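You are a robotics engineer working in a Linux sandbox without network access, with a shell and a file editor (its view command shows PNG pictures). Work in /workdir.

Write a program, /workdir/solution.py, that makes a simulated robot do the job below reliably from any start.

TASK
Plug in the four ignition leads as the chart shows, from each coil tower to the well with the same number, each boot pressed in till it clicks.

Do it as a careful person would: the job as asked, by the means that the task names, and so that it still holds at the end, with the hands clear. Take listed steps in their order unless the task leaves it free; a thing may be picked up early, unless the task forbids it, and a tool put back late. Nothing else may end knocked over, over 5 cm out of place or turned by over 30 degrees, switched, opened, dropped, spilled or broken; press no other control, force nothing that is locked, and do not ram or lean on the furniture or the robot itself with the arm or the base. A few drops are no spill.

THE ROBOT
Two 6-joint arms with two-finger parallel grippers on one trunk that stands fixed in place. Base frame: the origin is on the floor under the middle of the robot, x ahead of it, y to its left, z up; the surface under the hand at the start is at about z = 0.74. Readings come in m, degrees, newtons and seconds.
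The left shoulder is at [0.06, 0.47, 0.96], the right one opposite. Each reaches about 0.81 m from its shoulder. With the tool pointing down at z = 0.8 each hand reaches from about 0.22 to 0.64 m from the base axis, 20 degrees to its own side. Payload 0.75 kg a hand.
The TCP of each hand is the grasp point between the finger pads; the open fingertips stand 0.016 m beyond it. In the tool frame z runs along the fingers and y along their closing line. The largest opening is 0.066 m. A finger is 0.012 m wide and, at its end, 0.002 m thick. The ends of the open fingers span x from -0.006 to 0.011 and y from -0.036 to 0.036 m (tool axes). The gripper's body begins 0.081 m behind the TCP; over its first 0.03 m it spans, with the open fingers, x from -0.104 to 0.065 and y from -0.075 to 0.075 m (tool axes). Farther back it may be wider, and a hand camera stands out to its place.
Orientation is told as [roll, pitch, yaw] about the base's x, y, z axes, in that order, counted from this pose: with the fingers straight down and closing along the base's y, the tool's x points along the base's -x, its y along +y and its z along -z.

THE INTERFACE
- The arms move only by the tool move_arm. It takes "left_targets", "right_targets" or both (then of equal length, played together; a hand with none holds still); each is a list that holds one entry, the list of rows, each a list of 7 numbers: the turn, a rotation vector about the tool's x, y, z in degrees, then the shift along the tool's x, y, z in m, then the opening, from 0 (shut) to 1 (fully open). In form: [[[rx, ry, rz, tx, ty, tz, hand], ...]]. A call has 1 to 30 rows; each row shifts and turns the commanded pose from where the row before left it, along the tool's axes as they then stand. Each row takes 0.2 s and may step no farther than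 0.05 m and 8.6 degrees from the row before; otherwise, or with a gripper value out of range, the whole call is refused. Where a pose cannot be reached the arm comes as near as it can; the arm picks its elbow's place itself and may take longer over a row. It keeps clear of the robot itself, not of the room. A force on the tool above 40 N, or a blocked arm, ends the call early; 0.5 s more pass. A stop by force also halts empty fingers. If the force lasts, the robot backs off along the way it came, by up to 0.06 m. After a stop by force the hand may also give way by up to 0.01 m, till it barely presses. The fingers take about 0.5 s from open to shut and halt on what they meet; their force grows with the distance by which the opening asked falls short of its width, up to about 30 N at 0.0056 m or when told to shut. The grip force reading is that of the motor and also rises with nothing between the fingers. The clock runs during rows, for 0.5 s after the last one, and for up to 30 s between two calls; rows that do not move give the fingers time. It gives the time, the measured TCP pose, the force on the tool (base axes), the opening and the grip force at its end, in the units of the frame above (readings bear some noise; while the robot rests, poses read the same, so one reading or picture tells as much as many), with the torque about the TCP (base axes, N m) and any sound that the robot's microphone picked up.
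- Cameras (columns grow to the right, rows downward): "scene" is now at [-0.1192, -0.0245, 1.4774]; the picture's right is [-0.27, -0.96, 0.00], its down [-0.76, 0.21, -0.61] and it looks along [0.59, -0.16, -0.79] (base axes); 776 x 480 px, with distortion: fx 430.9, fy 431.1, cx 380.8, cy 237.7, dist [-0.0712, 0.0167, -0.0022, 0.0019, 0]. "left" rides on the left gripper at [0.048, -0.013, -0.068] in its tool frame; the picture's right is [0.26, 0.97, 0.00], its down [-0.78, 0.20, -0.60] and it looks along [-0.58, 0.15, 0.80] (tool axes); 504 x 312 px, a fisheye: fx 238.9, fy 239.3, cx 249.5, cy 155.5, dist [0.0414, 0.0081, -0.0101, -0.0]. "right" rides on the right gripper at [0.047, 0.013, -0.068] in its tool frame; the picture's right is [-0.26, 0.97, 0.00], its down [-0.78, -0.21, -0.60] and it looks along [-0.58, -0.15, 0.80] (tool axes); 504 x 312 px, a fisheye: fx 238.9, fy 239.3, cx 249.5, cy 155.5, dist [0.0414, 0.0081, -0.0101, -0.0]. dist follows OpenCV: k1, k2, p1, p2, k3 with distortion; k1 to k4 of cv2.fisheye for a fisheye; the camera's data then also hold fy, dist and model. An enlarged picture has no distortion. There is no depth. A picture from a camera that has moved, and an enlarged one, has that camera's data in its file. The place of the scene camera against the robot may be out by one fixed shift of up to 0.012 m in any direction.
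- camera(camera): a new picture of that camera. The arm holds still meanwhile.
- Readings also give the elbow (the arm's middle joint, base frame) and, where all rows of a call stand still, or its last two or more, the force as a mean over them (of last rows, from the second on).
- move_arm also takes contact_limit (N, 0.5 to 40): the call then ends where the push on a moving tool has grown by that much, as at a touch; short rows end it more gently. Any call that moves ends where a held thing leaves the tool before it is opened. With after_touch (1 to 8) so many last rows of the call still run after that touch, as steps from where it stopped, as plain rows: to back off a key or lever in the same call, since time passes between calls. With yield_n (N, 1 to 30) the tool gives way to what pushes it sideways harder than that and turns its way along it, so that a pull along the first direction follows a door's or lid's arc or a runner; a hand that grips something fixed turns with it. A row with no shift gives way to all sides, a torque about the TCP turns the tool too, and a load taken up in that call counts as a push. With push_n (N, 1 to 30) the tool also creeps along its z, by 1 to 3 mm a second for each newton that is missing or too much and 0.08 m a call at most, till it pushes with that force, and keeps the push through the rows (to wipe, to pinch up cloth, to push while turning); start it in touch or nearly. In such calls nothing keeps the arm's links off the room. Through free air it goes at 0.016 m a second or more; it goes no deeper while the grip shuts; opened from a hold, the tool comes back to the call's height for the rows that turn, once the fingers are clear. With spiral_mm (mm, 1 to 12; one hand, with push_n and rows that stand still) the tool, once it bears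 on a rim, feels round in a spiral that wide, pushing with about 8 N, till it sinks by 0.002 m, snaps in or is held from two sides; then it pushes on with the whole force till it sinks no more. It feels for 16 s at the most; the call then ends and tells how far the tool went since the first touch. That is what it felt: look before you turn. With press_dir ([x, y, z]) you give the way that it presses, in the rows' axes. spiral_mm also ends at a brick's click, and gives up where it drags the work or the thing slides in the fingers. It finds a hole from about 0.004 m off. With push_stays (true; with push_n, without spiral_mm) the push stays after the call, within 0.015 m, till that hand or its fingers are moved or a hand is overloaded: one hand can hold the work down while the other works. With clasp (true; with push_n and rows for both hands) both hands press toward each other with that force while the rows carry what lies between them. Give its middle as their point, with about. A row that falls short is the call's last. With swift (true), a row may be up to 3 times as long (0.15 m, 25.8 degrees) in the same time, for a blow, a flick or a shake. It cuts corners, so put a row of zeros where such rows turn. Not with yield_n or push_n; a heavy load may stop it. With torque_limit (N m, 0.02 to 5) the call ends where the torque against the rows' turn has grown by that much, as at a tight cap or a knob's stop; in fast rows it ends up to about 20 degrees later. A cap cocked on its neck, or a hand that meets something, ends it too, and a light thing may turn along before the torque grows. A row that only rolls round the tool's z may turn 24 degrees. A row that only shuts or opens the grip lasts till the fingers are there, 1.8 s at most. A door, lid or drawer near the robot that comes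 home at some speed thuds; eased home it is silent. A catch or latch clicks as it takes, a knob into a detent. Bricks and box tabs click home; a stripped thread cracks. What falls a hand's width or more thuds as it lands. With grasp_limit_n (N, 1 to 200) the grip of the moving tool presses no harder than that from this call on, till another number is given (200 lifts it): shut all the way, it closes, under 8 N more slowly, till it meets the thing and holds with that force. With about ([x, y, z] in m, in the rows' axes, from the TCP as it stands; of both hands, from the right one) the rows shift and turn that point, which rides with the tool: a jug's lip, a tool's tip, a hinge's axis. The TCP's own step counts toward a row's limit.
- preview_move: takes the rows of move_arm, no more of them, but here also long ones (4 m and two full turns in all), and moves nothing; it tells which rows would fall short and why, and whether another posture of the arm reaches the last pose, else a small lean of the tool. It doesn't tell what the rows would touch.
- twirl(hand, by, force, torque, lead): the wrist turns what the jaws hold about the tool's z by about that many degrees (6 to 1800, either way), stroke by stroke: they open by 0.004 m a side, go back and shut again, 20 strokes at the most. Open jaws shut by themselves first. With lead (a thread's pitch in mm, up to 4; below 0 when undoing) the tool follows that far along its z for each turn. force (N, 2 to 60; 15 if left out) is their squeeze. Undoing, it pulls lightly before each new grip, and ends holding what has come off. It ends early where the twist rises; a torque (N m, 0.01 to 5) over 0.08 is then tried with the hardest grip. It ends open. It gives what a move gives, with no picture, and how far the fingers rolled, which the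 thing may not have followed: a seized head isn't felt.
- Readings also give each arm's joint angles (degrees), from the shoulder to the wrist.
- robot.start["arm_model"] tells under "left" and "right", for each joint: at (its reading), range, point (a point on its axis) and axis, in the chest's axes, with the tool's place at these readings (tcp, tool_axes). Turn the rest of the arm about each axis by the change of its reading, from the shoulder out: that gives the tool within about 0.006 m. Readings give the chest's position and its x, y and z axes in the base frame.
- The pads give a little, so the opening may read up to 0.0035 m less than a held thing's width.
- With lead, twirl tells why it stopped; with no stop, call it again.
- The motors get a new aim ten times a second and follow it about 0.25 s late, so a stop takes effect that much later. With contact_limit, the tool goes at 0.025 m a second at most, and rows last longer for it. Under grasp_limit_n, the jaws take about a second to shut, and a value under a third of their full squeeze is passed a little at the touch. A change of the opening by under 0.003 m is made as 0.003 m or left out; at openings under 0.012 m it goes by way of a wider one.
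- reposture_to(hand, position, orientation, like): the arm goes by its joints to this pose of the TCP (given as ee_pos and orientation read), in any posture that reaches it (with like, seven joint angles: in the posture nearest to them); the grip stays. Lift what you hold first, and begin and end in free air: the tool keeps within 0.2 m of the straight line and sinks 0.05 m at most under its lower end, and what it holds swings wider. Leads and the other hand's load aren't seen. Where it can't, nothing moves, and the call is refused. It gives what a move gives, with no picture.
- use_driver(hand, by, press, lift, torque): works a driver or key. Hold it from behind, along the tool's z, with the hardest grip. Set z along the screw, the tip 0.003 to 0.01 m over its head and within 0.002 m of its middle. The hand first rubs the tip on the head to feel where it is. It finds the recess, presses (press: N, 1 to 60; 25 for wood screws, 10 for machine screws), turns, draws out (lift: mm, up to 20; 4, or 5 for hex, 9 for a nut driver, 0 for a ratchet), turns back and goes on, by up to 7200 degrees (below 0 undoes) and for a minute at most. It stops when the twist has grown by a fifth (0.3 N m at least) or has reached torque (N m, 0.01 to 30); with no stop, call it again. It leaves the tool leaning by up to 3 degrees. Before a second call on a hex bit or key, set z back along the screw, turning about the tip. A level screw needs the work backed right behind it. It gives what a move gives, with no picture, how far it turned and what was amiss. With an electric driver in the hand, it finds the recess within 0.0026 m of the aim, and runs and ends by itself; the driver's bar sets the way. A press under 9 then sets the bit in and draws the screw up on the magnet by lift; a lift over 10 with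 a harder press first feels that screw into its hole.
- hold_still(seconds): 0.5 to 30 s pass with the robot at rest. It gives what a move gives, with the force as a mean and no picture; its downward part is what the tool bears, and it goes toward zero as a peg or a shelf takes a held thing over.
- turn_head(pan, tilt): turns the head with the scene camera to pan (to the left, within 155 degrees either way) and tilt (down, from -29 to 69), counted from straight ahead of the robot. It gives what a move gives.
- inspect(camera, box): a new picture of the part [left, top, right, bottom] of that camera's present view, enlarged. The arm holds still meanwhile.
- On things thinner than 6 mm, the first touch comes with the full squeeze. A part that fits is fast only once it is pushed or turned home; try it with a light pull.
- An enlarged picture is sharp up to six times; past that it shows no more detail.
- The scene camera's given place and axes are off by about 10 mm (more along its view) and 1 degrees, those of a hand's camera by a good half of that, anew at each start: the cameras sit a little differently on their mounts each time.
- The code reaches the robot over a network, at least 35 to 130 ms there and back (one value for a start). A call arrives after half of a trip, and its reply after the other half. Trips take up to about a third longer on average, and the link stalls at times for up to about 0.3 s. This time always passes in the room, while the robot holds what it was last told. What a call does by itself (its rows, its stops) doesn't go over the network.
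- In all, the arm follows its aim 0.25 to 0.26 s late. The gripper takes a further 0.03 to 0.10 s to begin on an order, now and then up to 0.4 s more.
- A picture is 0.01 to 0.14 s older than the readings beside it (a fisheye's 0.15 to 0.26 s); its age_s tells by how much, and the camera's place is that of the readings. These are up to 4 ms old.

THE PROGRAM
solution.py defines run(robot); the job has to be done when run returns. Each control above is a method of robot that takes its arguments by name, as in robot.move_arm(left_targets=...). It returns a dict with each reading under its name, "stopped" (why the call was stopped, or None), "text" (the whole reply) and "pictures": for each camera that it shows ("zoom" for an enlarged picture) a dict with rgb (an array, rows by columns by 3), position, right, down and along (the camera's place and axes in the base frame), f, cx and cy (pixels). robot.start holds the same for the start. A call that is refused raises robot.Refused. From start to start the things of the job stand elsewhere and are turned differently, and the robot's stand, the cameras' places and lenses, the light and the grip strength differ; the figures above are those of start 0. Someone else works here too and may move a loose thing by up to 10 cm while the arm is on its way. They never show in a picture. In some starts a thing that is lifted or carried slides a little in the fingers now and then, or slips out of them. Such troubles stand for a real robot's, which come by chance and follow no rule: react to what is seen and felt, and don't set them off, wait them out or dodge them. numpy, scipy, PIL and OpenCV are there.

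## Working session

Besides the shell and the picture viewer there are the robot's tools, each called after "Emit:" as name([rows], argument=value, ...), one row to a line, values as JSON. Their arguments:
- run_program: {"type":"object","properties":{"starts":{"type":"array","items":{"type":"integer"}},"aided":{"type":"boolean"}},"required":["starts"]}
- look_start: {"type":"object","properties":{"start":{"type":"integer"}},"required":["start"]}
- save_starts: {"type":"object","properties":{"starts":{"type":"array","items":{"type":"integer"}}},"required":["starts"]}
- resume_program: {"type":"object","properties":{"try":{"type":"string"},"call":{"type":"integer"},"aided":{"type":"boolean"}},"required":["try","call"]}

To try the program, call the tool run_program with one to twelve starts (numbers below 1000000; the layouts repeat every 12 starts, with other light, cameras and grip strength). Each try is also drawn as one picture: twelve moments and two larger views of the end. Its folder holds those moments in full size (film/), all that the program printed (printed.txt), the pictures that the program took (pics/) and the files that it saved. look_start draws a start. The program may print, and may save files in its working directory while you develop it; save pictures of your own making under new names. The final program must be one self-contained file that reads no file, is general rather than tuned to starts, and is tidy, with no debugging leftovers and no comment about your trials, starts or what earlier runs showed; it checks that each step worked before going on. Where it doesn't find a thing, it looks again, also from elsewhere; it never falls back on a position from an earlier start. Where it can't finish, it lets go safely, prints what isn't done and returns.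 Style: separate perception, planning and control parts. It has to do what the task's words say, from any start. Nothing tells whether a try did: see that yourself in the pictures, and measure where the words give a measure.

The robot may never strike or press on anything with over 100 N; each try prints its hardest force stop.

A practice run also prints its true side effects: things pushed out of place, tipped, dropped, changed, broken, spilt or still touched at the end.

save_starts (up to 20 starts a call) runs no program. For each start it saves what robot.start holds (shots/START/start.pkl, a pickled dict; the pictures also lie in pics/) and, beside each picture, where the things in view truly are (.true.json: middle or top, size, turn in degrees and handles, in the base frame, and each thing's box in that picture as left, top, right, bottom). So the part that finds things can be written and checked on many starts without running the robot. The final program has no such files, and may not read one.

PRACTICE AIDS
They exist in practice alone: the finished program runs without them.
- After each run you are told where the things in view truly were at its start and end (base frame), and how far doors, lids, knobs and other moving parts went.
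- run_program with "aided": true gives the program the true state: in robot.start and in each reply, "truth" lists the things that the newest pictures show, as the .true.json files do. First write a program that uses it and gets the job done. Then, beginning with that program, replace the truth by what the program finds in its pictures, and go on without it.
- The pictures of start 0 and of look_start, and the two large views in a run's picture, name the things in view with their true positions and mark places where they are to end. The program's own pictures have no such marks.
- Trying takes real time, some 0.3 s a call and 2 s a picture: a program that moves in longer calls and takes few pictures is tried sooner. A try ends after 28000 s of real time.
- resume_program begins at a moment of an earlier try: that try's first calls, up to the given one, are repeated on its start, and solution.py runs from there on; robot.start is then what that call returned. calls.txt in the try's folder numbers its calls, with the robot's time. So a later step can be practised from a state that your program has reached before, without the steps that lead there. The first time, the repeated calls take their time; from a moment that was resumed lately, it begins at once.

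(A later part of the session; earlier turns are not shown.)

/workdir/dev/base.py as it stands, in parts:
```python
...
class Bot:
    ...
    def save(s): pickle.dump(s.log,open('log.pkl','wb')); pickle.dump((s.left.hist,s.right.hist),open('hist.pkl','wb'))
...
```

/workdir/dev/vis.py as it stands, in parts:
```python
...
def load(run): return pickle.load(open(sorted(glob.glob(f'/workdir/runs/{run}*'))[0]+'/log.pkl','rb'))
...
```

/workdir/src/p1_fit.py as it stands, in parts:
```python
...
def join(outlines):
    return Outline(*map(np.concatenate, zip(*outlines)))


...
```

View /workdir/tmp/a.png

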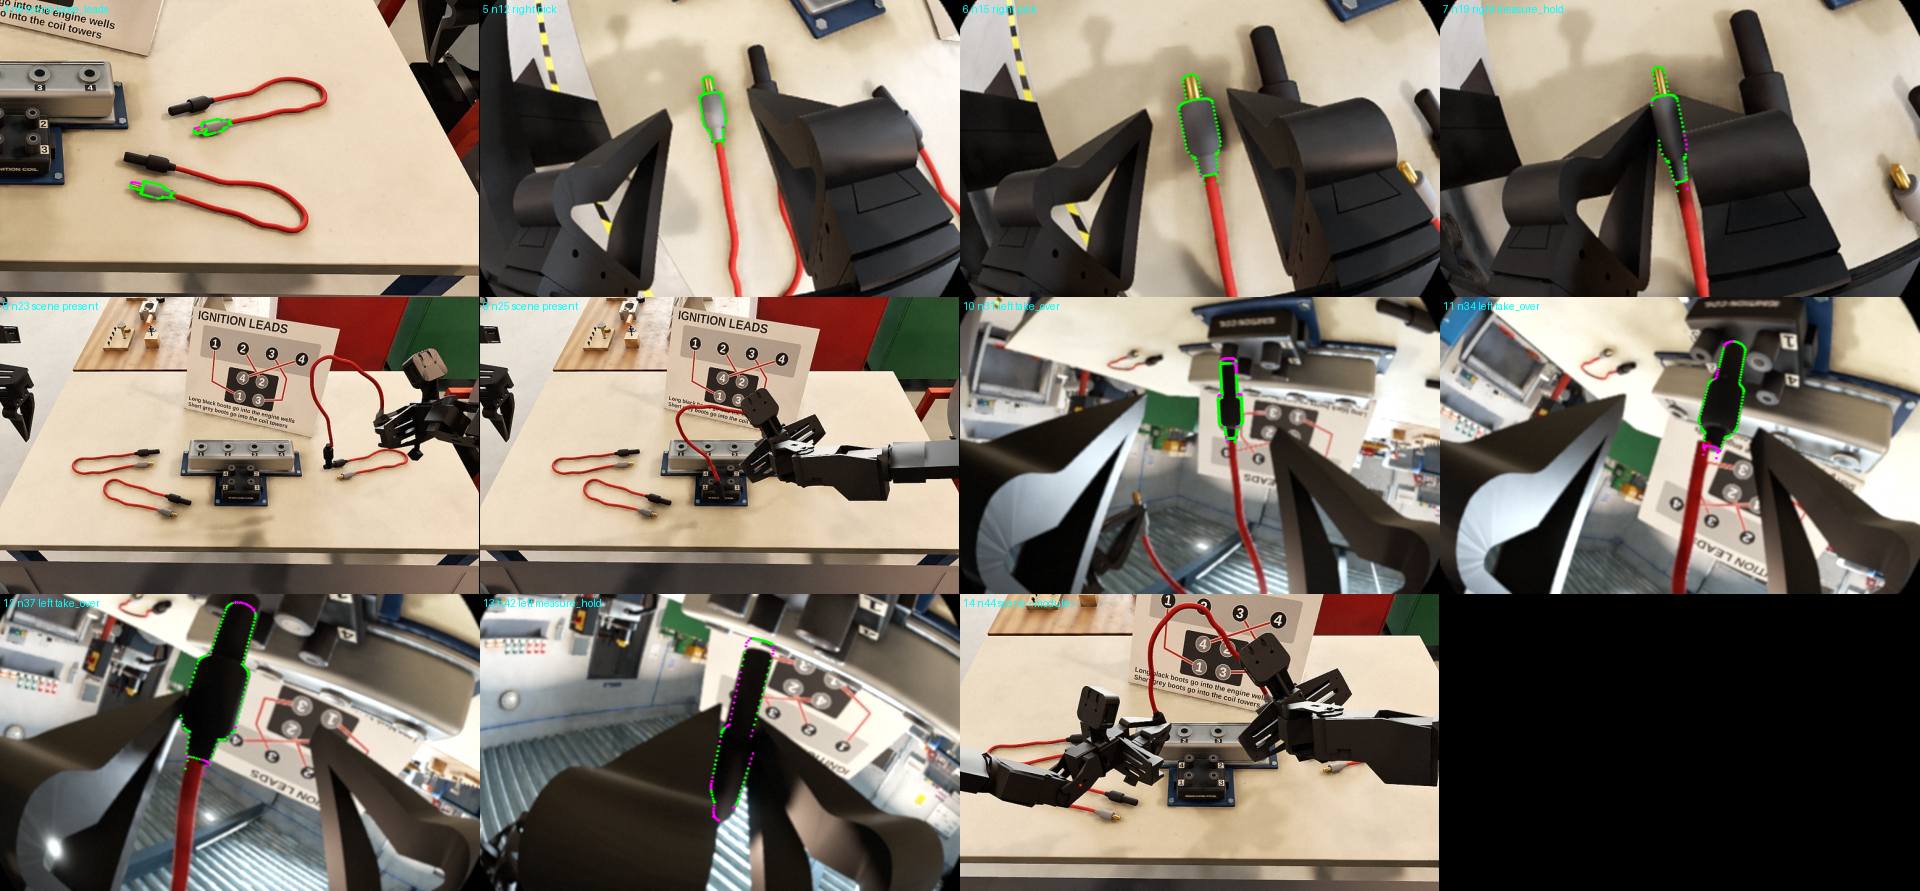

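```bash
cd /workdir && python3 dev/show.py 015 2 900 11 12 13 14; python3 - <<'E'
import pickle,numpy as np
np.set_printoptions(precision=3,suppress=True,linewidth=200)
log=pickle.load(open('/workdir/runs/015_start9/log.pkl','rb'))
for j in (10,11,12,13,14):
    e=log[j]; l=e['last']
    print(j,l['left_ee_pos'],l['left_orientation'],l['left_joint angles'],l['left_gripper_width'],'R',l['right_ee_pos'],l['right_joint angles'])
    for f in e['fits']:
        if f['support']>.3: print('   ',f['who'],round(f['support'],2),f['pose'][:3,3],f['pose'][:3,2])
    for t in e['truth'] or []:
        if 'boot' in str(t.get('name')) or 'plug' in str(t.get('name')): print('      ',t)
E
```

```text
10 [0.2473, 0.0502, 0.9025] [1.3, -59.8, -41.3] [80.0, 13.4, 0.0, 128.2, 69.8, -36.4, -43.2] 0.0549 R [0.3555, -0.0844, 0.9945] [69.5, 10.5, 0.0, 107.0, -67.2, 50.5, 75.3]
    fit_boot 0.6 [ 0.355 -0.009  0.834] [0.366 0.105 0.925]
    fit_boot 0.37 [ 0.352 -0.008  0.832] [0.219 0.176 0.96 ]
       {'name': 'long plug boot', 'centre': [0.549, 0.268, 0.75], 'size': [0.021, 0.021, 0.07], 'yaw': 6.0, 'tilt': 90, 'foot_top_z': [0.74, 0.761]}
       {'name': 'short coil boot', 'centre': [0.505, 0.27, 0.749], 'size': [0.018, 0.018, 0.053], 'yaw': 16.0, 'tilt': 90, 'foot_top_z': [0.74, 0.758]}
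       {'name': 'long plug boot', 'centre': [0.387, 0.161, 0.75], 'size': [0.021, 0.021, 0.07], 'yaw': -21.0, 'tilt': 90, 'foot_top_z': [0.74, 0.761]}
       {'name': 'short coil boot', 'centre': [0.348, 0.183, 0.749], 'size': [0.018, 0.018, 0.053], 'yaw': -11.0, 'tilt': 90, 'foot_top_z': [0.74, 0.758]}
       {'name': 'long plug boot', 'centre': [0.364, 0.006, 0.853], 'size': [0.021, 0.021, 0.07], 'yaw': 8.0, 'tilt': 15, 'foot_top_z': [0.817, 0.89]}
       {'name': 'short coil boot', 'centre': [0.368, -0.087, 0.991], 'size': [0.018, 0.018, 0.053], 'yaw': 14.0, 'tilt': 26, 'foot_top_z': [0.962, 1.02]}
       {'name': 'long plug boot', 'centre': [0.509, -0.26, 0.75], 'size': [0.021, 0.021, 0.07], 'yaw': 17.0, 'tilt': 90, 'foot_top_z': [0.74, 0.761]}
       {'name': 'short coil boot', 'centre': [0.47, -0.283, 0.749], 'size': [0.018, 0.018, 0.053], 'yaw': 27.0, 'tilt': 90, 'foot_top_z': [0.74, 0.758]}
11 [0.3455, 0.027, 0.9012] [-26.6, -44.4, -20.7] [57.6, 17.8, 0.0, 113.7, 28.1, -1.9, -2.8] 0.0549 R [0.3557, -0.084, 0.9945] [69.5, 10.5, 0.0, 106.9, -67.2, 50.5, 75.3]
    fit_boot 0.53 [ 0.38  -0.002  0.819] [0.033 0.25  0.968]
       {'name': 'long plug boot', 'centre': [0.549, 0.268, 0.75], 'size': [0.021, 0.021, 0.07], 'yaw': 6.0, 'tilt': 90, 'foot_top_z': [0.74, 0.761]}
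       {'name': 'short coil boot', 'centre': [0.505, 0.27, 0.749], 'size': [0.018, 0.018, 0.053], 'yaw': 16.0, 'tilt': 90, 'foot_top_z': [0.74, 0.758]}
       {'name': 'long plug boot', 'centre': [0.387, 0.161, 0.75], 'size': [0.021, 0.021, 0.07], 'yaw': -21.0, 'tilt': 90, 'foot_top_z': [0.74, 0.761]}
       {'name': 'short coil boot', 'centre': [0.348, 0.183, 0.749], 'size': [0.018, 0.018, 0.053], 'yaw': -11.0, 'tilt': 90, 'foot_top_z': [0.74, 0.758]}
       {'name': 'long plug boot', 'centre': [0.378, 0.017, 0.848], 'size': [0.021, 0.021, 0.07], 'yaw': -9.0, 'tilt': 14, 'foot_top_z': [0.811, 0.884]}
       {'name': 'short coil boot', 'centre': [0.368, -0.087, 0.991], 'size': [0.018, 0.018, 0.053], 'yaw': 14.0, 'tilt': 26, 'foot_top_z': [0.963, 1.02]}
       {'name': 'long plug boot', 'centre': [0.509, -0.26, 0.75], 'size': [0.021, 0.021, 0.07], 'yaw': 17.0, 'tilt': 90, 'foot_top_z': [0.74, 0.761]}
       {'name': 'short coil boot', 'centre': [0.47, -0.283, 0.749], 'size': [0.018, 0.018, 0.053], 'yaw': 27.0, 'tilt': 90, 'foot_top_z': [0.74, 0.758]}
12 [0.3651, 0.0279, 0.8755] [-30.0, -64.6, -12.5] [60.8, 27.2, 0.0, 119.1, 25.0, -36.4, -1.3] 0.0549 R [0.3557, -0.0838, 0.9945] [69.5, 10.5, 0.0, 106.9, -67.2, 50.5, 75.3]
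    fit_boot 0.55 [ 0.373 -0.012  0.823] [-0.214  0.371  0.904]
       {'name': 'long plug boot', 'centre': [0.549, 0.268, 0.75], 'size': [0.021, 0.021, 0.07], 'yaw': 6.0, 'tilt': 90, 'foot_top_z': [0.74, 0.761]}
       {'name': 'short coil boot', 'centre': [0.505, 0.27, 0.749], 'size': [0.018, 0.018, 0.053], 'yaw': 16.0, 'tilt': 90, 'foot_top_z': [0.74, 0.758]}
       {'name': 'long plug boot', 'centre': [0.387, 0.161, 0.75], 'size': [0.021, 0.021, 0.07], 'yaw': -21.0, 'tilt': 90, 'foot_top_z': [0.74, 0.761]}
       {'name': 'short coil boot', 'centre': [0.348, 0.183, 0.749], 'size': [0.018, 0.018, 0.053], 'yaw': -11.0, 'tilt': 90, 'foot_top_z': [0.74, 0.758]}
       {'name': 'long plug boot', 'centre': [0.376, 0.018, 0.842], 'size': [0.021, 0.021, 0.07], 'yaw': 7.0, 'tilt': 12, 'foot_top_z': [0.805, 0.879]}
       {'name': 'short coil boot', 'centre': [0.368, -0.087, 0.991], 'size': [0.018, 0.018, 0.053], 'yaw': 14.0, 'tilt': 26, 'foot_top_z': [0.963, 1.02]}
       {'name': 'long plug boot', 'centre': [0.509, -0.26, 0.75], 'size': [0.021, 0.021, 0.07], 'yaw': 17.0, 'tilt': 90, 'foot_top_z': [0.74, 0.761]}
       {'name': 'short coil boot', 'centre': [0.47, -0.283, 0.749], 'size': [0.018, 0.018, 0.053], 'yaw': 27.0, 'tilt': 90, 'foot_top_z': [0.74, 0.758]}
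13 [0.355, 0.009, 0.867] [-53.1, -79.0, 12.0] [66.0, 37.8, 0.0, 116.6, 28.1, -60.3, -3.0] 0.0115 R [0.3557, -0.0836, 0.9944] [69.6, 10.6, 0.0, 106.8, -67.2, 50.5, 75.3]
    held_boot 0.41 [0.349 0.004 0.829] [0.176 0.17  0.969]
       {'name': 'long plug boot', 'centre': [0.549, 0.268, 0.75], 'size': [0.021, 0.021, 0.07], 'yaw': 6.0, 'tilt': 90, 'foot_top_z': [0.74, 0.761]}
       {'name': 'short coil boot', 'centre': [0.505, 0.27, 0.749], 'size': [0.018, 0.018, 0.053], 'yaw': 16.0, 'tilt': 90, 'foot_top_z': [0.74, 0.758]}
       {'name': 'long plug boot', 'centre': [0.387, 0.161, 0.75], 'size': [0.021, 0.021, 0.07], 'yaw': -21.0, 'tilt': 90, 'foot_top_z': [0.74, 0.761]}
       {'name': 'short coil boot', 'centre': [0.348, 0.183, 0.749], 'size': [0.018, 0.018, 0.053], 'yaw': -11.0, 'tilt': 90, 'foot_top_z': [0.74, 0.758]}
       {'name': 'long plug boot', 'centre': [0.374, 0.021, 0.854], 'size': [0.021, 0.021, 0.07], 'yaw': 8.0, 'tilt': 12, 'foot_top_z': [0.817, 0.891]}
       {'name': 'short coil boot', 'centre': [0.368, -0.087, 0.991], 'size': [0.018, 0.018, 0.053], 'yaw': 14.0, 'tilt': 26, 'foot_top_z': [0.963, 1.02]}
       {'name': 'long plug boot', 'centre': [0.509, -0.26, 0.75], 'size': [0.021, 0.021, 0.07], 'yaw': 17.0, 'tilt': 90, 'foot_top_z': [0.74, 0.761]}
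       {'name': 'short coil boot', 'centre': [0.47, -0.283, 0.749], 'size': [0.018, 0.018, 0.053], 'yaw': 27.0, 'tilt': 90, 'foot_top_z': [0.74, 0.758]}
14 [0.3531, 0.0561, 0.991] [-57.5, -79.0, 16.1] [62.7, 12.4, 0.0, 127.4, 28.8, -47.2, -9.0] 0.0112 R [0.3542, -0.0989, 1.0272] [68.8, 5.4, 0.0, 106.8, -63.1, 52.0, 67.9]
       {'name': 'long plug boot', 'centre': [0.549, 0.268, 0.75], 'size': [0.021, 0.021, 0.07], 'yaw': 6.0, 'tilt': 90, 'foot_top_z': [0.74, 0.761]}
       {'name': 'short coil boot', 'centre': [0.505, 0.27, 0.749], 'size': [0.018, 0.018, 0.053], 'yaw': 16.0, 'tilt': 90, 'foot_top_z': [0.74, 0.758]}
       {'name': 'long plug boot', 'centre': [0.387, 0.161, 0.75], 'size': [0.021, 0.021, 0.07], 'yaw': -21.0, 'tilt': 90, 'foot_top_z': [0.74, 0.761]}
       {'name': 'short coil boot', 'centre': [0.348, 0.183, 0.749], 'size': [0.018, 0.018, 0.053], 'yaw': -11.0, 'tilt': 90, 'foot_top_z': [0.74, 0.758]}
       {'name': 'long plug boot', 'centre': [0.369, 0.065, 0.977], 'size': [0.021, 0.021, 0.07], 'yaw': 8.0, 'tilt': 13, 'foot_top_z': [0.94, 1.014]}
       {'name': 'short coil boot', 'centre': [0.367, -0.102, 1.023], 'size': [0.018, 0.018, 0.053], 'yaw': 14.0, 'tilt': 27, 'foot_top_z': [0.995, 1.052]}
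       {'name': 'long plug boot', 'centre': [0.509, -0.26, 0.75], 'size': [0.021, 0.021, 0.07], 'yaw': 17.0, 'tilt': 90, 'foot_top_z': [0.74, 0.761]}
       {'name': 'short coil boot', 'centre': [0.47, -0.283, 0.749], 'size': [0.018, 0.018, 0.053], 'yaw': 27.0, 'tilt': 90, 'foot_top_z': [0.74, 0.758]}
```

View /workdir/tmp/a.png

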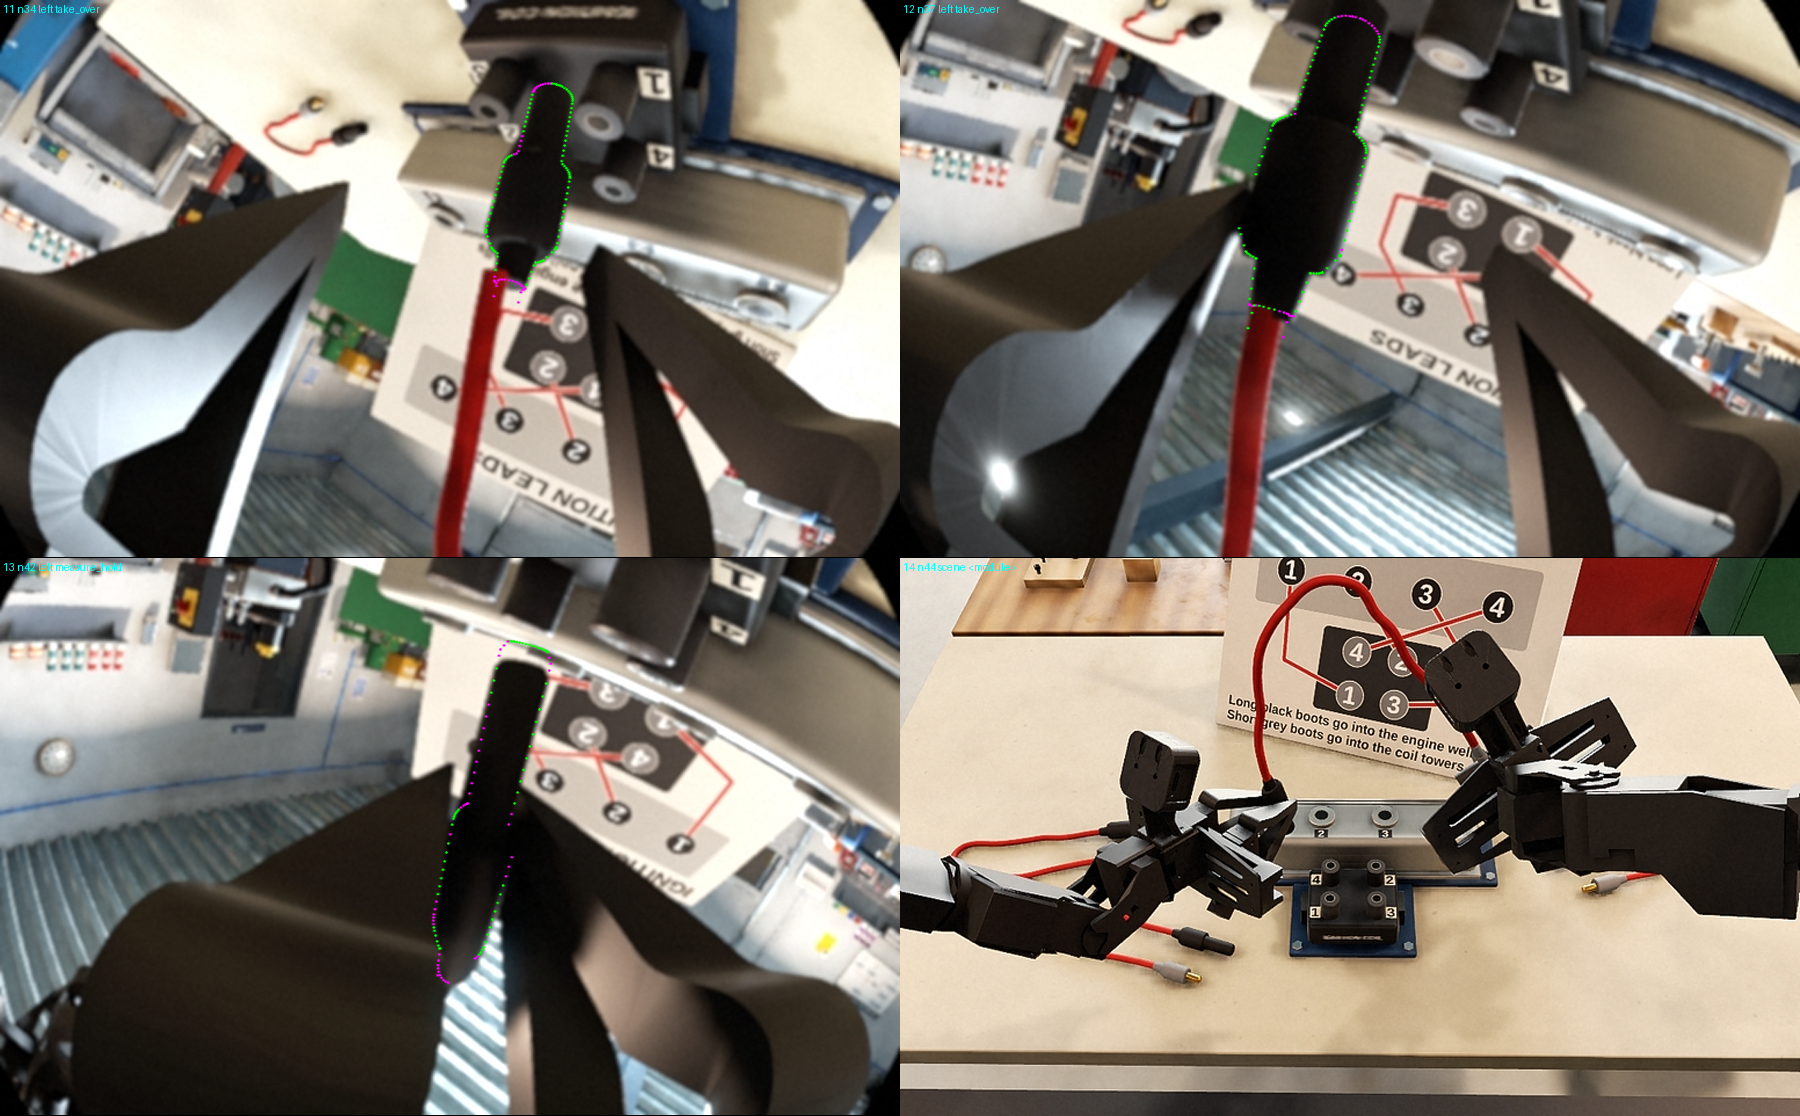

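```bash
cd /workdir && cat > solution.py <<'E'
import numpy as np
def run(robot):
    out=[]
    for i in range(16):
        robot.hold_still(seconds=0.5)
        r=robot.inspect(camera='scene',box=[330,140,450,300])
        b=[t for t in r['truth'] if t['name']=='long plug boot' and t['centre'][2]>0.78]
        out.append(f"{r['t']:.1f} "+' '.join(str(t['centre'])+str(t['tilt']) for t in b))
    print('\n'.join(out))
E
```

```text
(no output)
```

Emit:
resume_program(try="015_start9", call=25, aided=true)

```text
start 9: the program crashed; ended at 33 s after 2 calls; force stops 0; side effects: ig lead tower is still touched; picture: runs/016_start9/film.png
truly, at the start (base frame, m): ignition lead middle [0.511, 0.388, 0.745]; long plug boot middle [0.549, 0.268, 0.75], turned 6.0 degrees; short coil boot middle [0.505, 0.27, 0.749], turned 16.0 degrees; ignition lead middle [0.406, 0.285, 0.745]; long plug boot middle [0.387, 0.161, 0.75], turned -21.0 degrees; short coil boot middle [0.348, 0.183, 0.749], turned -11.0 degrees; ignition lead middle [0.351, -0.298, 0.745]; long plug boot middle [0.406, -0.185, 0.75], turned -17.0 degrees; short coil boot middle [0.362, -0.181, 0.749], turned -8.0 degrees; ignition lead middle [0.528, -0.385, 0.745]; long plug boot middle [0.509, -0.26, 0.75], turned 17.0 degrees; short coil boot middle [0.47, -0.283, 0.749], turned 27.0 degrees
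truly, at the end (base frame, m): ignition lead middle [0.511, 0.388, 0.745]; long plug boot middle [0.549, 0.268, 0.75], turned 6.0 degrees; short coil boot middle [0.505, 0.27, 0.749], turned 16.0 degrees; ignition lead middle [0.406, 0.285, 0.745]; long plug boot middle [0.387, 0.161, 0.75], turned -21.0 degrees; short coil boot middle [0.348, 0.183, 0.749], turned -11.0 degrees; ignition lead middle [0.368, 0.02, 1.017]; long plug boot middle [0.37, -0.006, 0.861], turned 9.0 degrees; short coil boot middle [0.368, -0.088, 0.99], turned 14.0 degrees; ignition lead middle [0.528, -0.385, 0.745]; long plug boot middle [0.509, -0.26, 0.75], turned 17.0 degrees; short coil boot middle [0.47, -0.283, 0.749], turned 27.0 degrees; ignition chart middle [0.775, -0.043, 0.873], turned -109.0 degrees
Traceback (most recent call last):
  File "solution.py", line 8, in run
    out.append(f"{r['t']:.1f} "+' '.join(str(t['centre'])+str(t['tilt']) for t in b))
                  ~^^^^^
KeyError: 't'
```

```bash
cd /workdir && cat > solution.py <<'E'
import numpy as np
def run(robot):
    out=[]
    for i in range(16):
        t=robot.hold_still(seconds=0.5)['t']
        r=robot.inspect(camera='scene',box=[330,140,450,300])
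        b=[k for k in r['truth'] if k['name']=='long plug boot' and k['centre'][2]>0.78]
        out.append(f"{t:.1f} "+' '.join(str(k['centre'])+str(k.get('tilt')) for k in b))
    print('\n'.join(out))
E
```

```text
(no output)
```

Emit:
resume_program(try="015_start9", call=25, aided=true)

```text
start 9: the program ran to its end; ended at 50 s after 32 calls; force stops 0; side effects: ig lead tower is still touched; picture: runs/017_start9/film.png
truly, at the start (base frame, m): ignition lead middle [0.511, 0.388, 0.745]; long plug boot middle [0.549, 0.268, 0.75], turned 6.0 degrees; short coil boot middle [0.505, 0.27, 0.749], turned 16.0 degrees; ignition lead middle [0.406, 0.285, 0.745]; long plug boot middle [0.387, 0.161, 0.75], turned -21.0 degrees; short coil boot middle [0.348, 0.183, 0.749], turned -11.0 degrees; ignition lead middle [0.351, -0.298, 0.745]; long plug boot middle [0.406, -0.185, 0.75], turned -17.0 degrees; short coil boot middle [0.362, -0.181, 0.749], turned -8.0 degrees; ignition lead middle [0.528, -0.385, 0.745]; long plug boot middle [0.509, -0.26, 0.75], turned 17.0 degrees; short coil boot middle [0.47, -0.283, 0.749], turned 27.0 degrees
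truly, at the end (base frame, m): ignition lead middle [0.511, 0.388, 0.745]; long plug boot middle [0.549, 0.268, 0.75], turned 6.0 degrees; short coil boot middle [0.505, 0.27, 0.749], turned 16.0 degrees; ignition lead middle [0.406, 0.285, 0.745]; long plug boot middle [0.387, 0.161, 0.75], turned -21.0 degrees; short coil boot middle [0.348, 0.183, 0.749], turned -11.0 degrees; ignition lead middle [0.367, 0.024, 1.013]; long plug boot middle [0.364, 0.006, 0.853], turned 8.0 degrees; short coil boot middle [0.368, -0.087, 0.991], turned 14.0 degrees; ignition lead middle [0.528, -0.385, 0.745]; long plug boot middle [0.509, -0.26, 0.75], turned 17.0 degrees; short coil boot middle [0.47, -0.283, 0.749], turned 27.0 degrees; ignition chart middle [0.775, -0.043, 0.873], turned -109.0 degrees
33.1 [0.369, -0.01, 0.862]20
34.3 [0.366, 0.027, 0.847]8
35.4 [0.366, -0.008, 0.854]19
36.6 [0.363, 0.008, 0.854]14
37.7 [0.364, 0.007, 0.853]14
38.9 [0.364, 0.005, 0.853]15
40.0 [0.364, 0.006, 0.853]15
41.1 [0.364, 0.006, 0.853]15
42.3 [0.364, 0.006, 0.853]15
43.4 [0.364, 0.006, 0.853]15
44.6 [0.364, 0.006, 0.853]15
45.7 [0.364, 0.006, 0.853]15
46.9 [0.364, 0.006, 0.853]15
48.0 [0.364, 0.006, 0.853]15
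49.2 [0.364, 0.006, 0.853]15
50.3 [0.364, 0.006, 0.853]15
```

```bash
cd /workdir && python3 - <<'E'
from PIL import Image
fs=['08_41s','09_48s','10_54s','11_57s']
ims=[Image.open(f'runs/015_start9/film/{f}.png') for f in fs]; print(ims[0].size)
w,h=ims[0].size
M=Image.new('RGB',(1600,1200))
for i,im in enumerate(ims): M.paste(im.crop((int(w*.25),int(h*.15),int(w*.75),int(h*.15+w*.375))).resize((800,600),Image.LANCZOS),((i%2)*800,(i//2)*600))
M.save('tmp/a.png')
E
```

```text
(640, 400)
```

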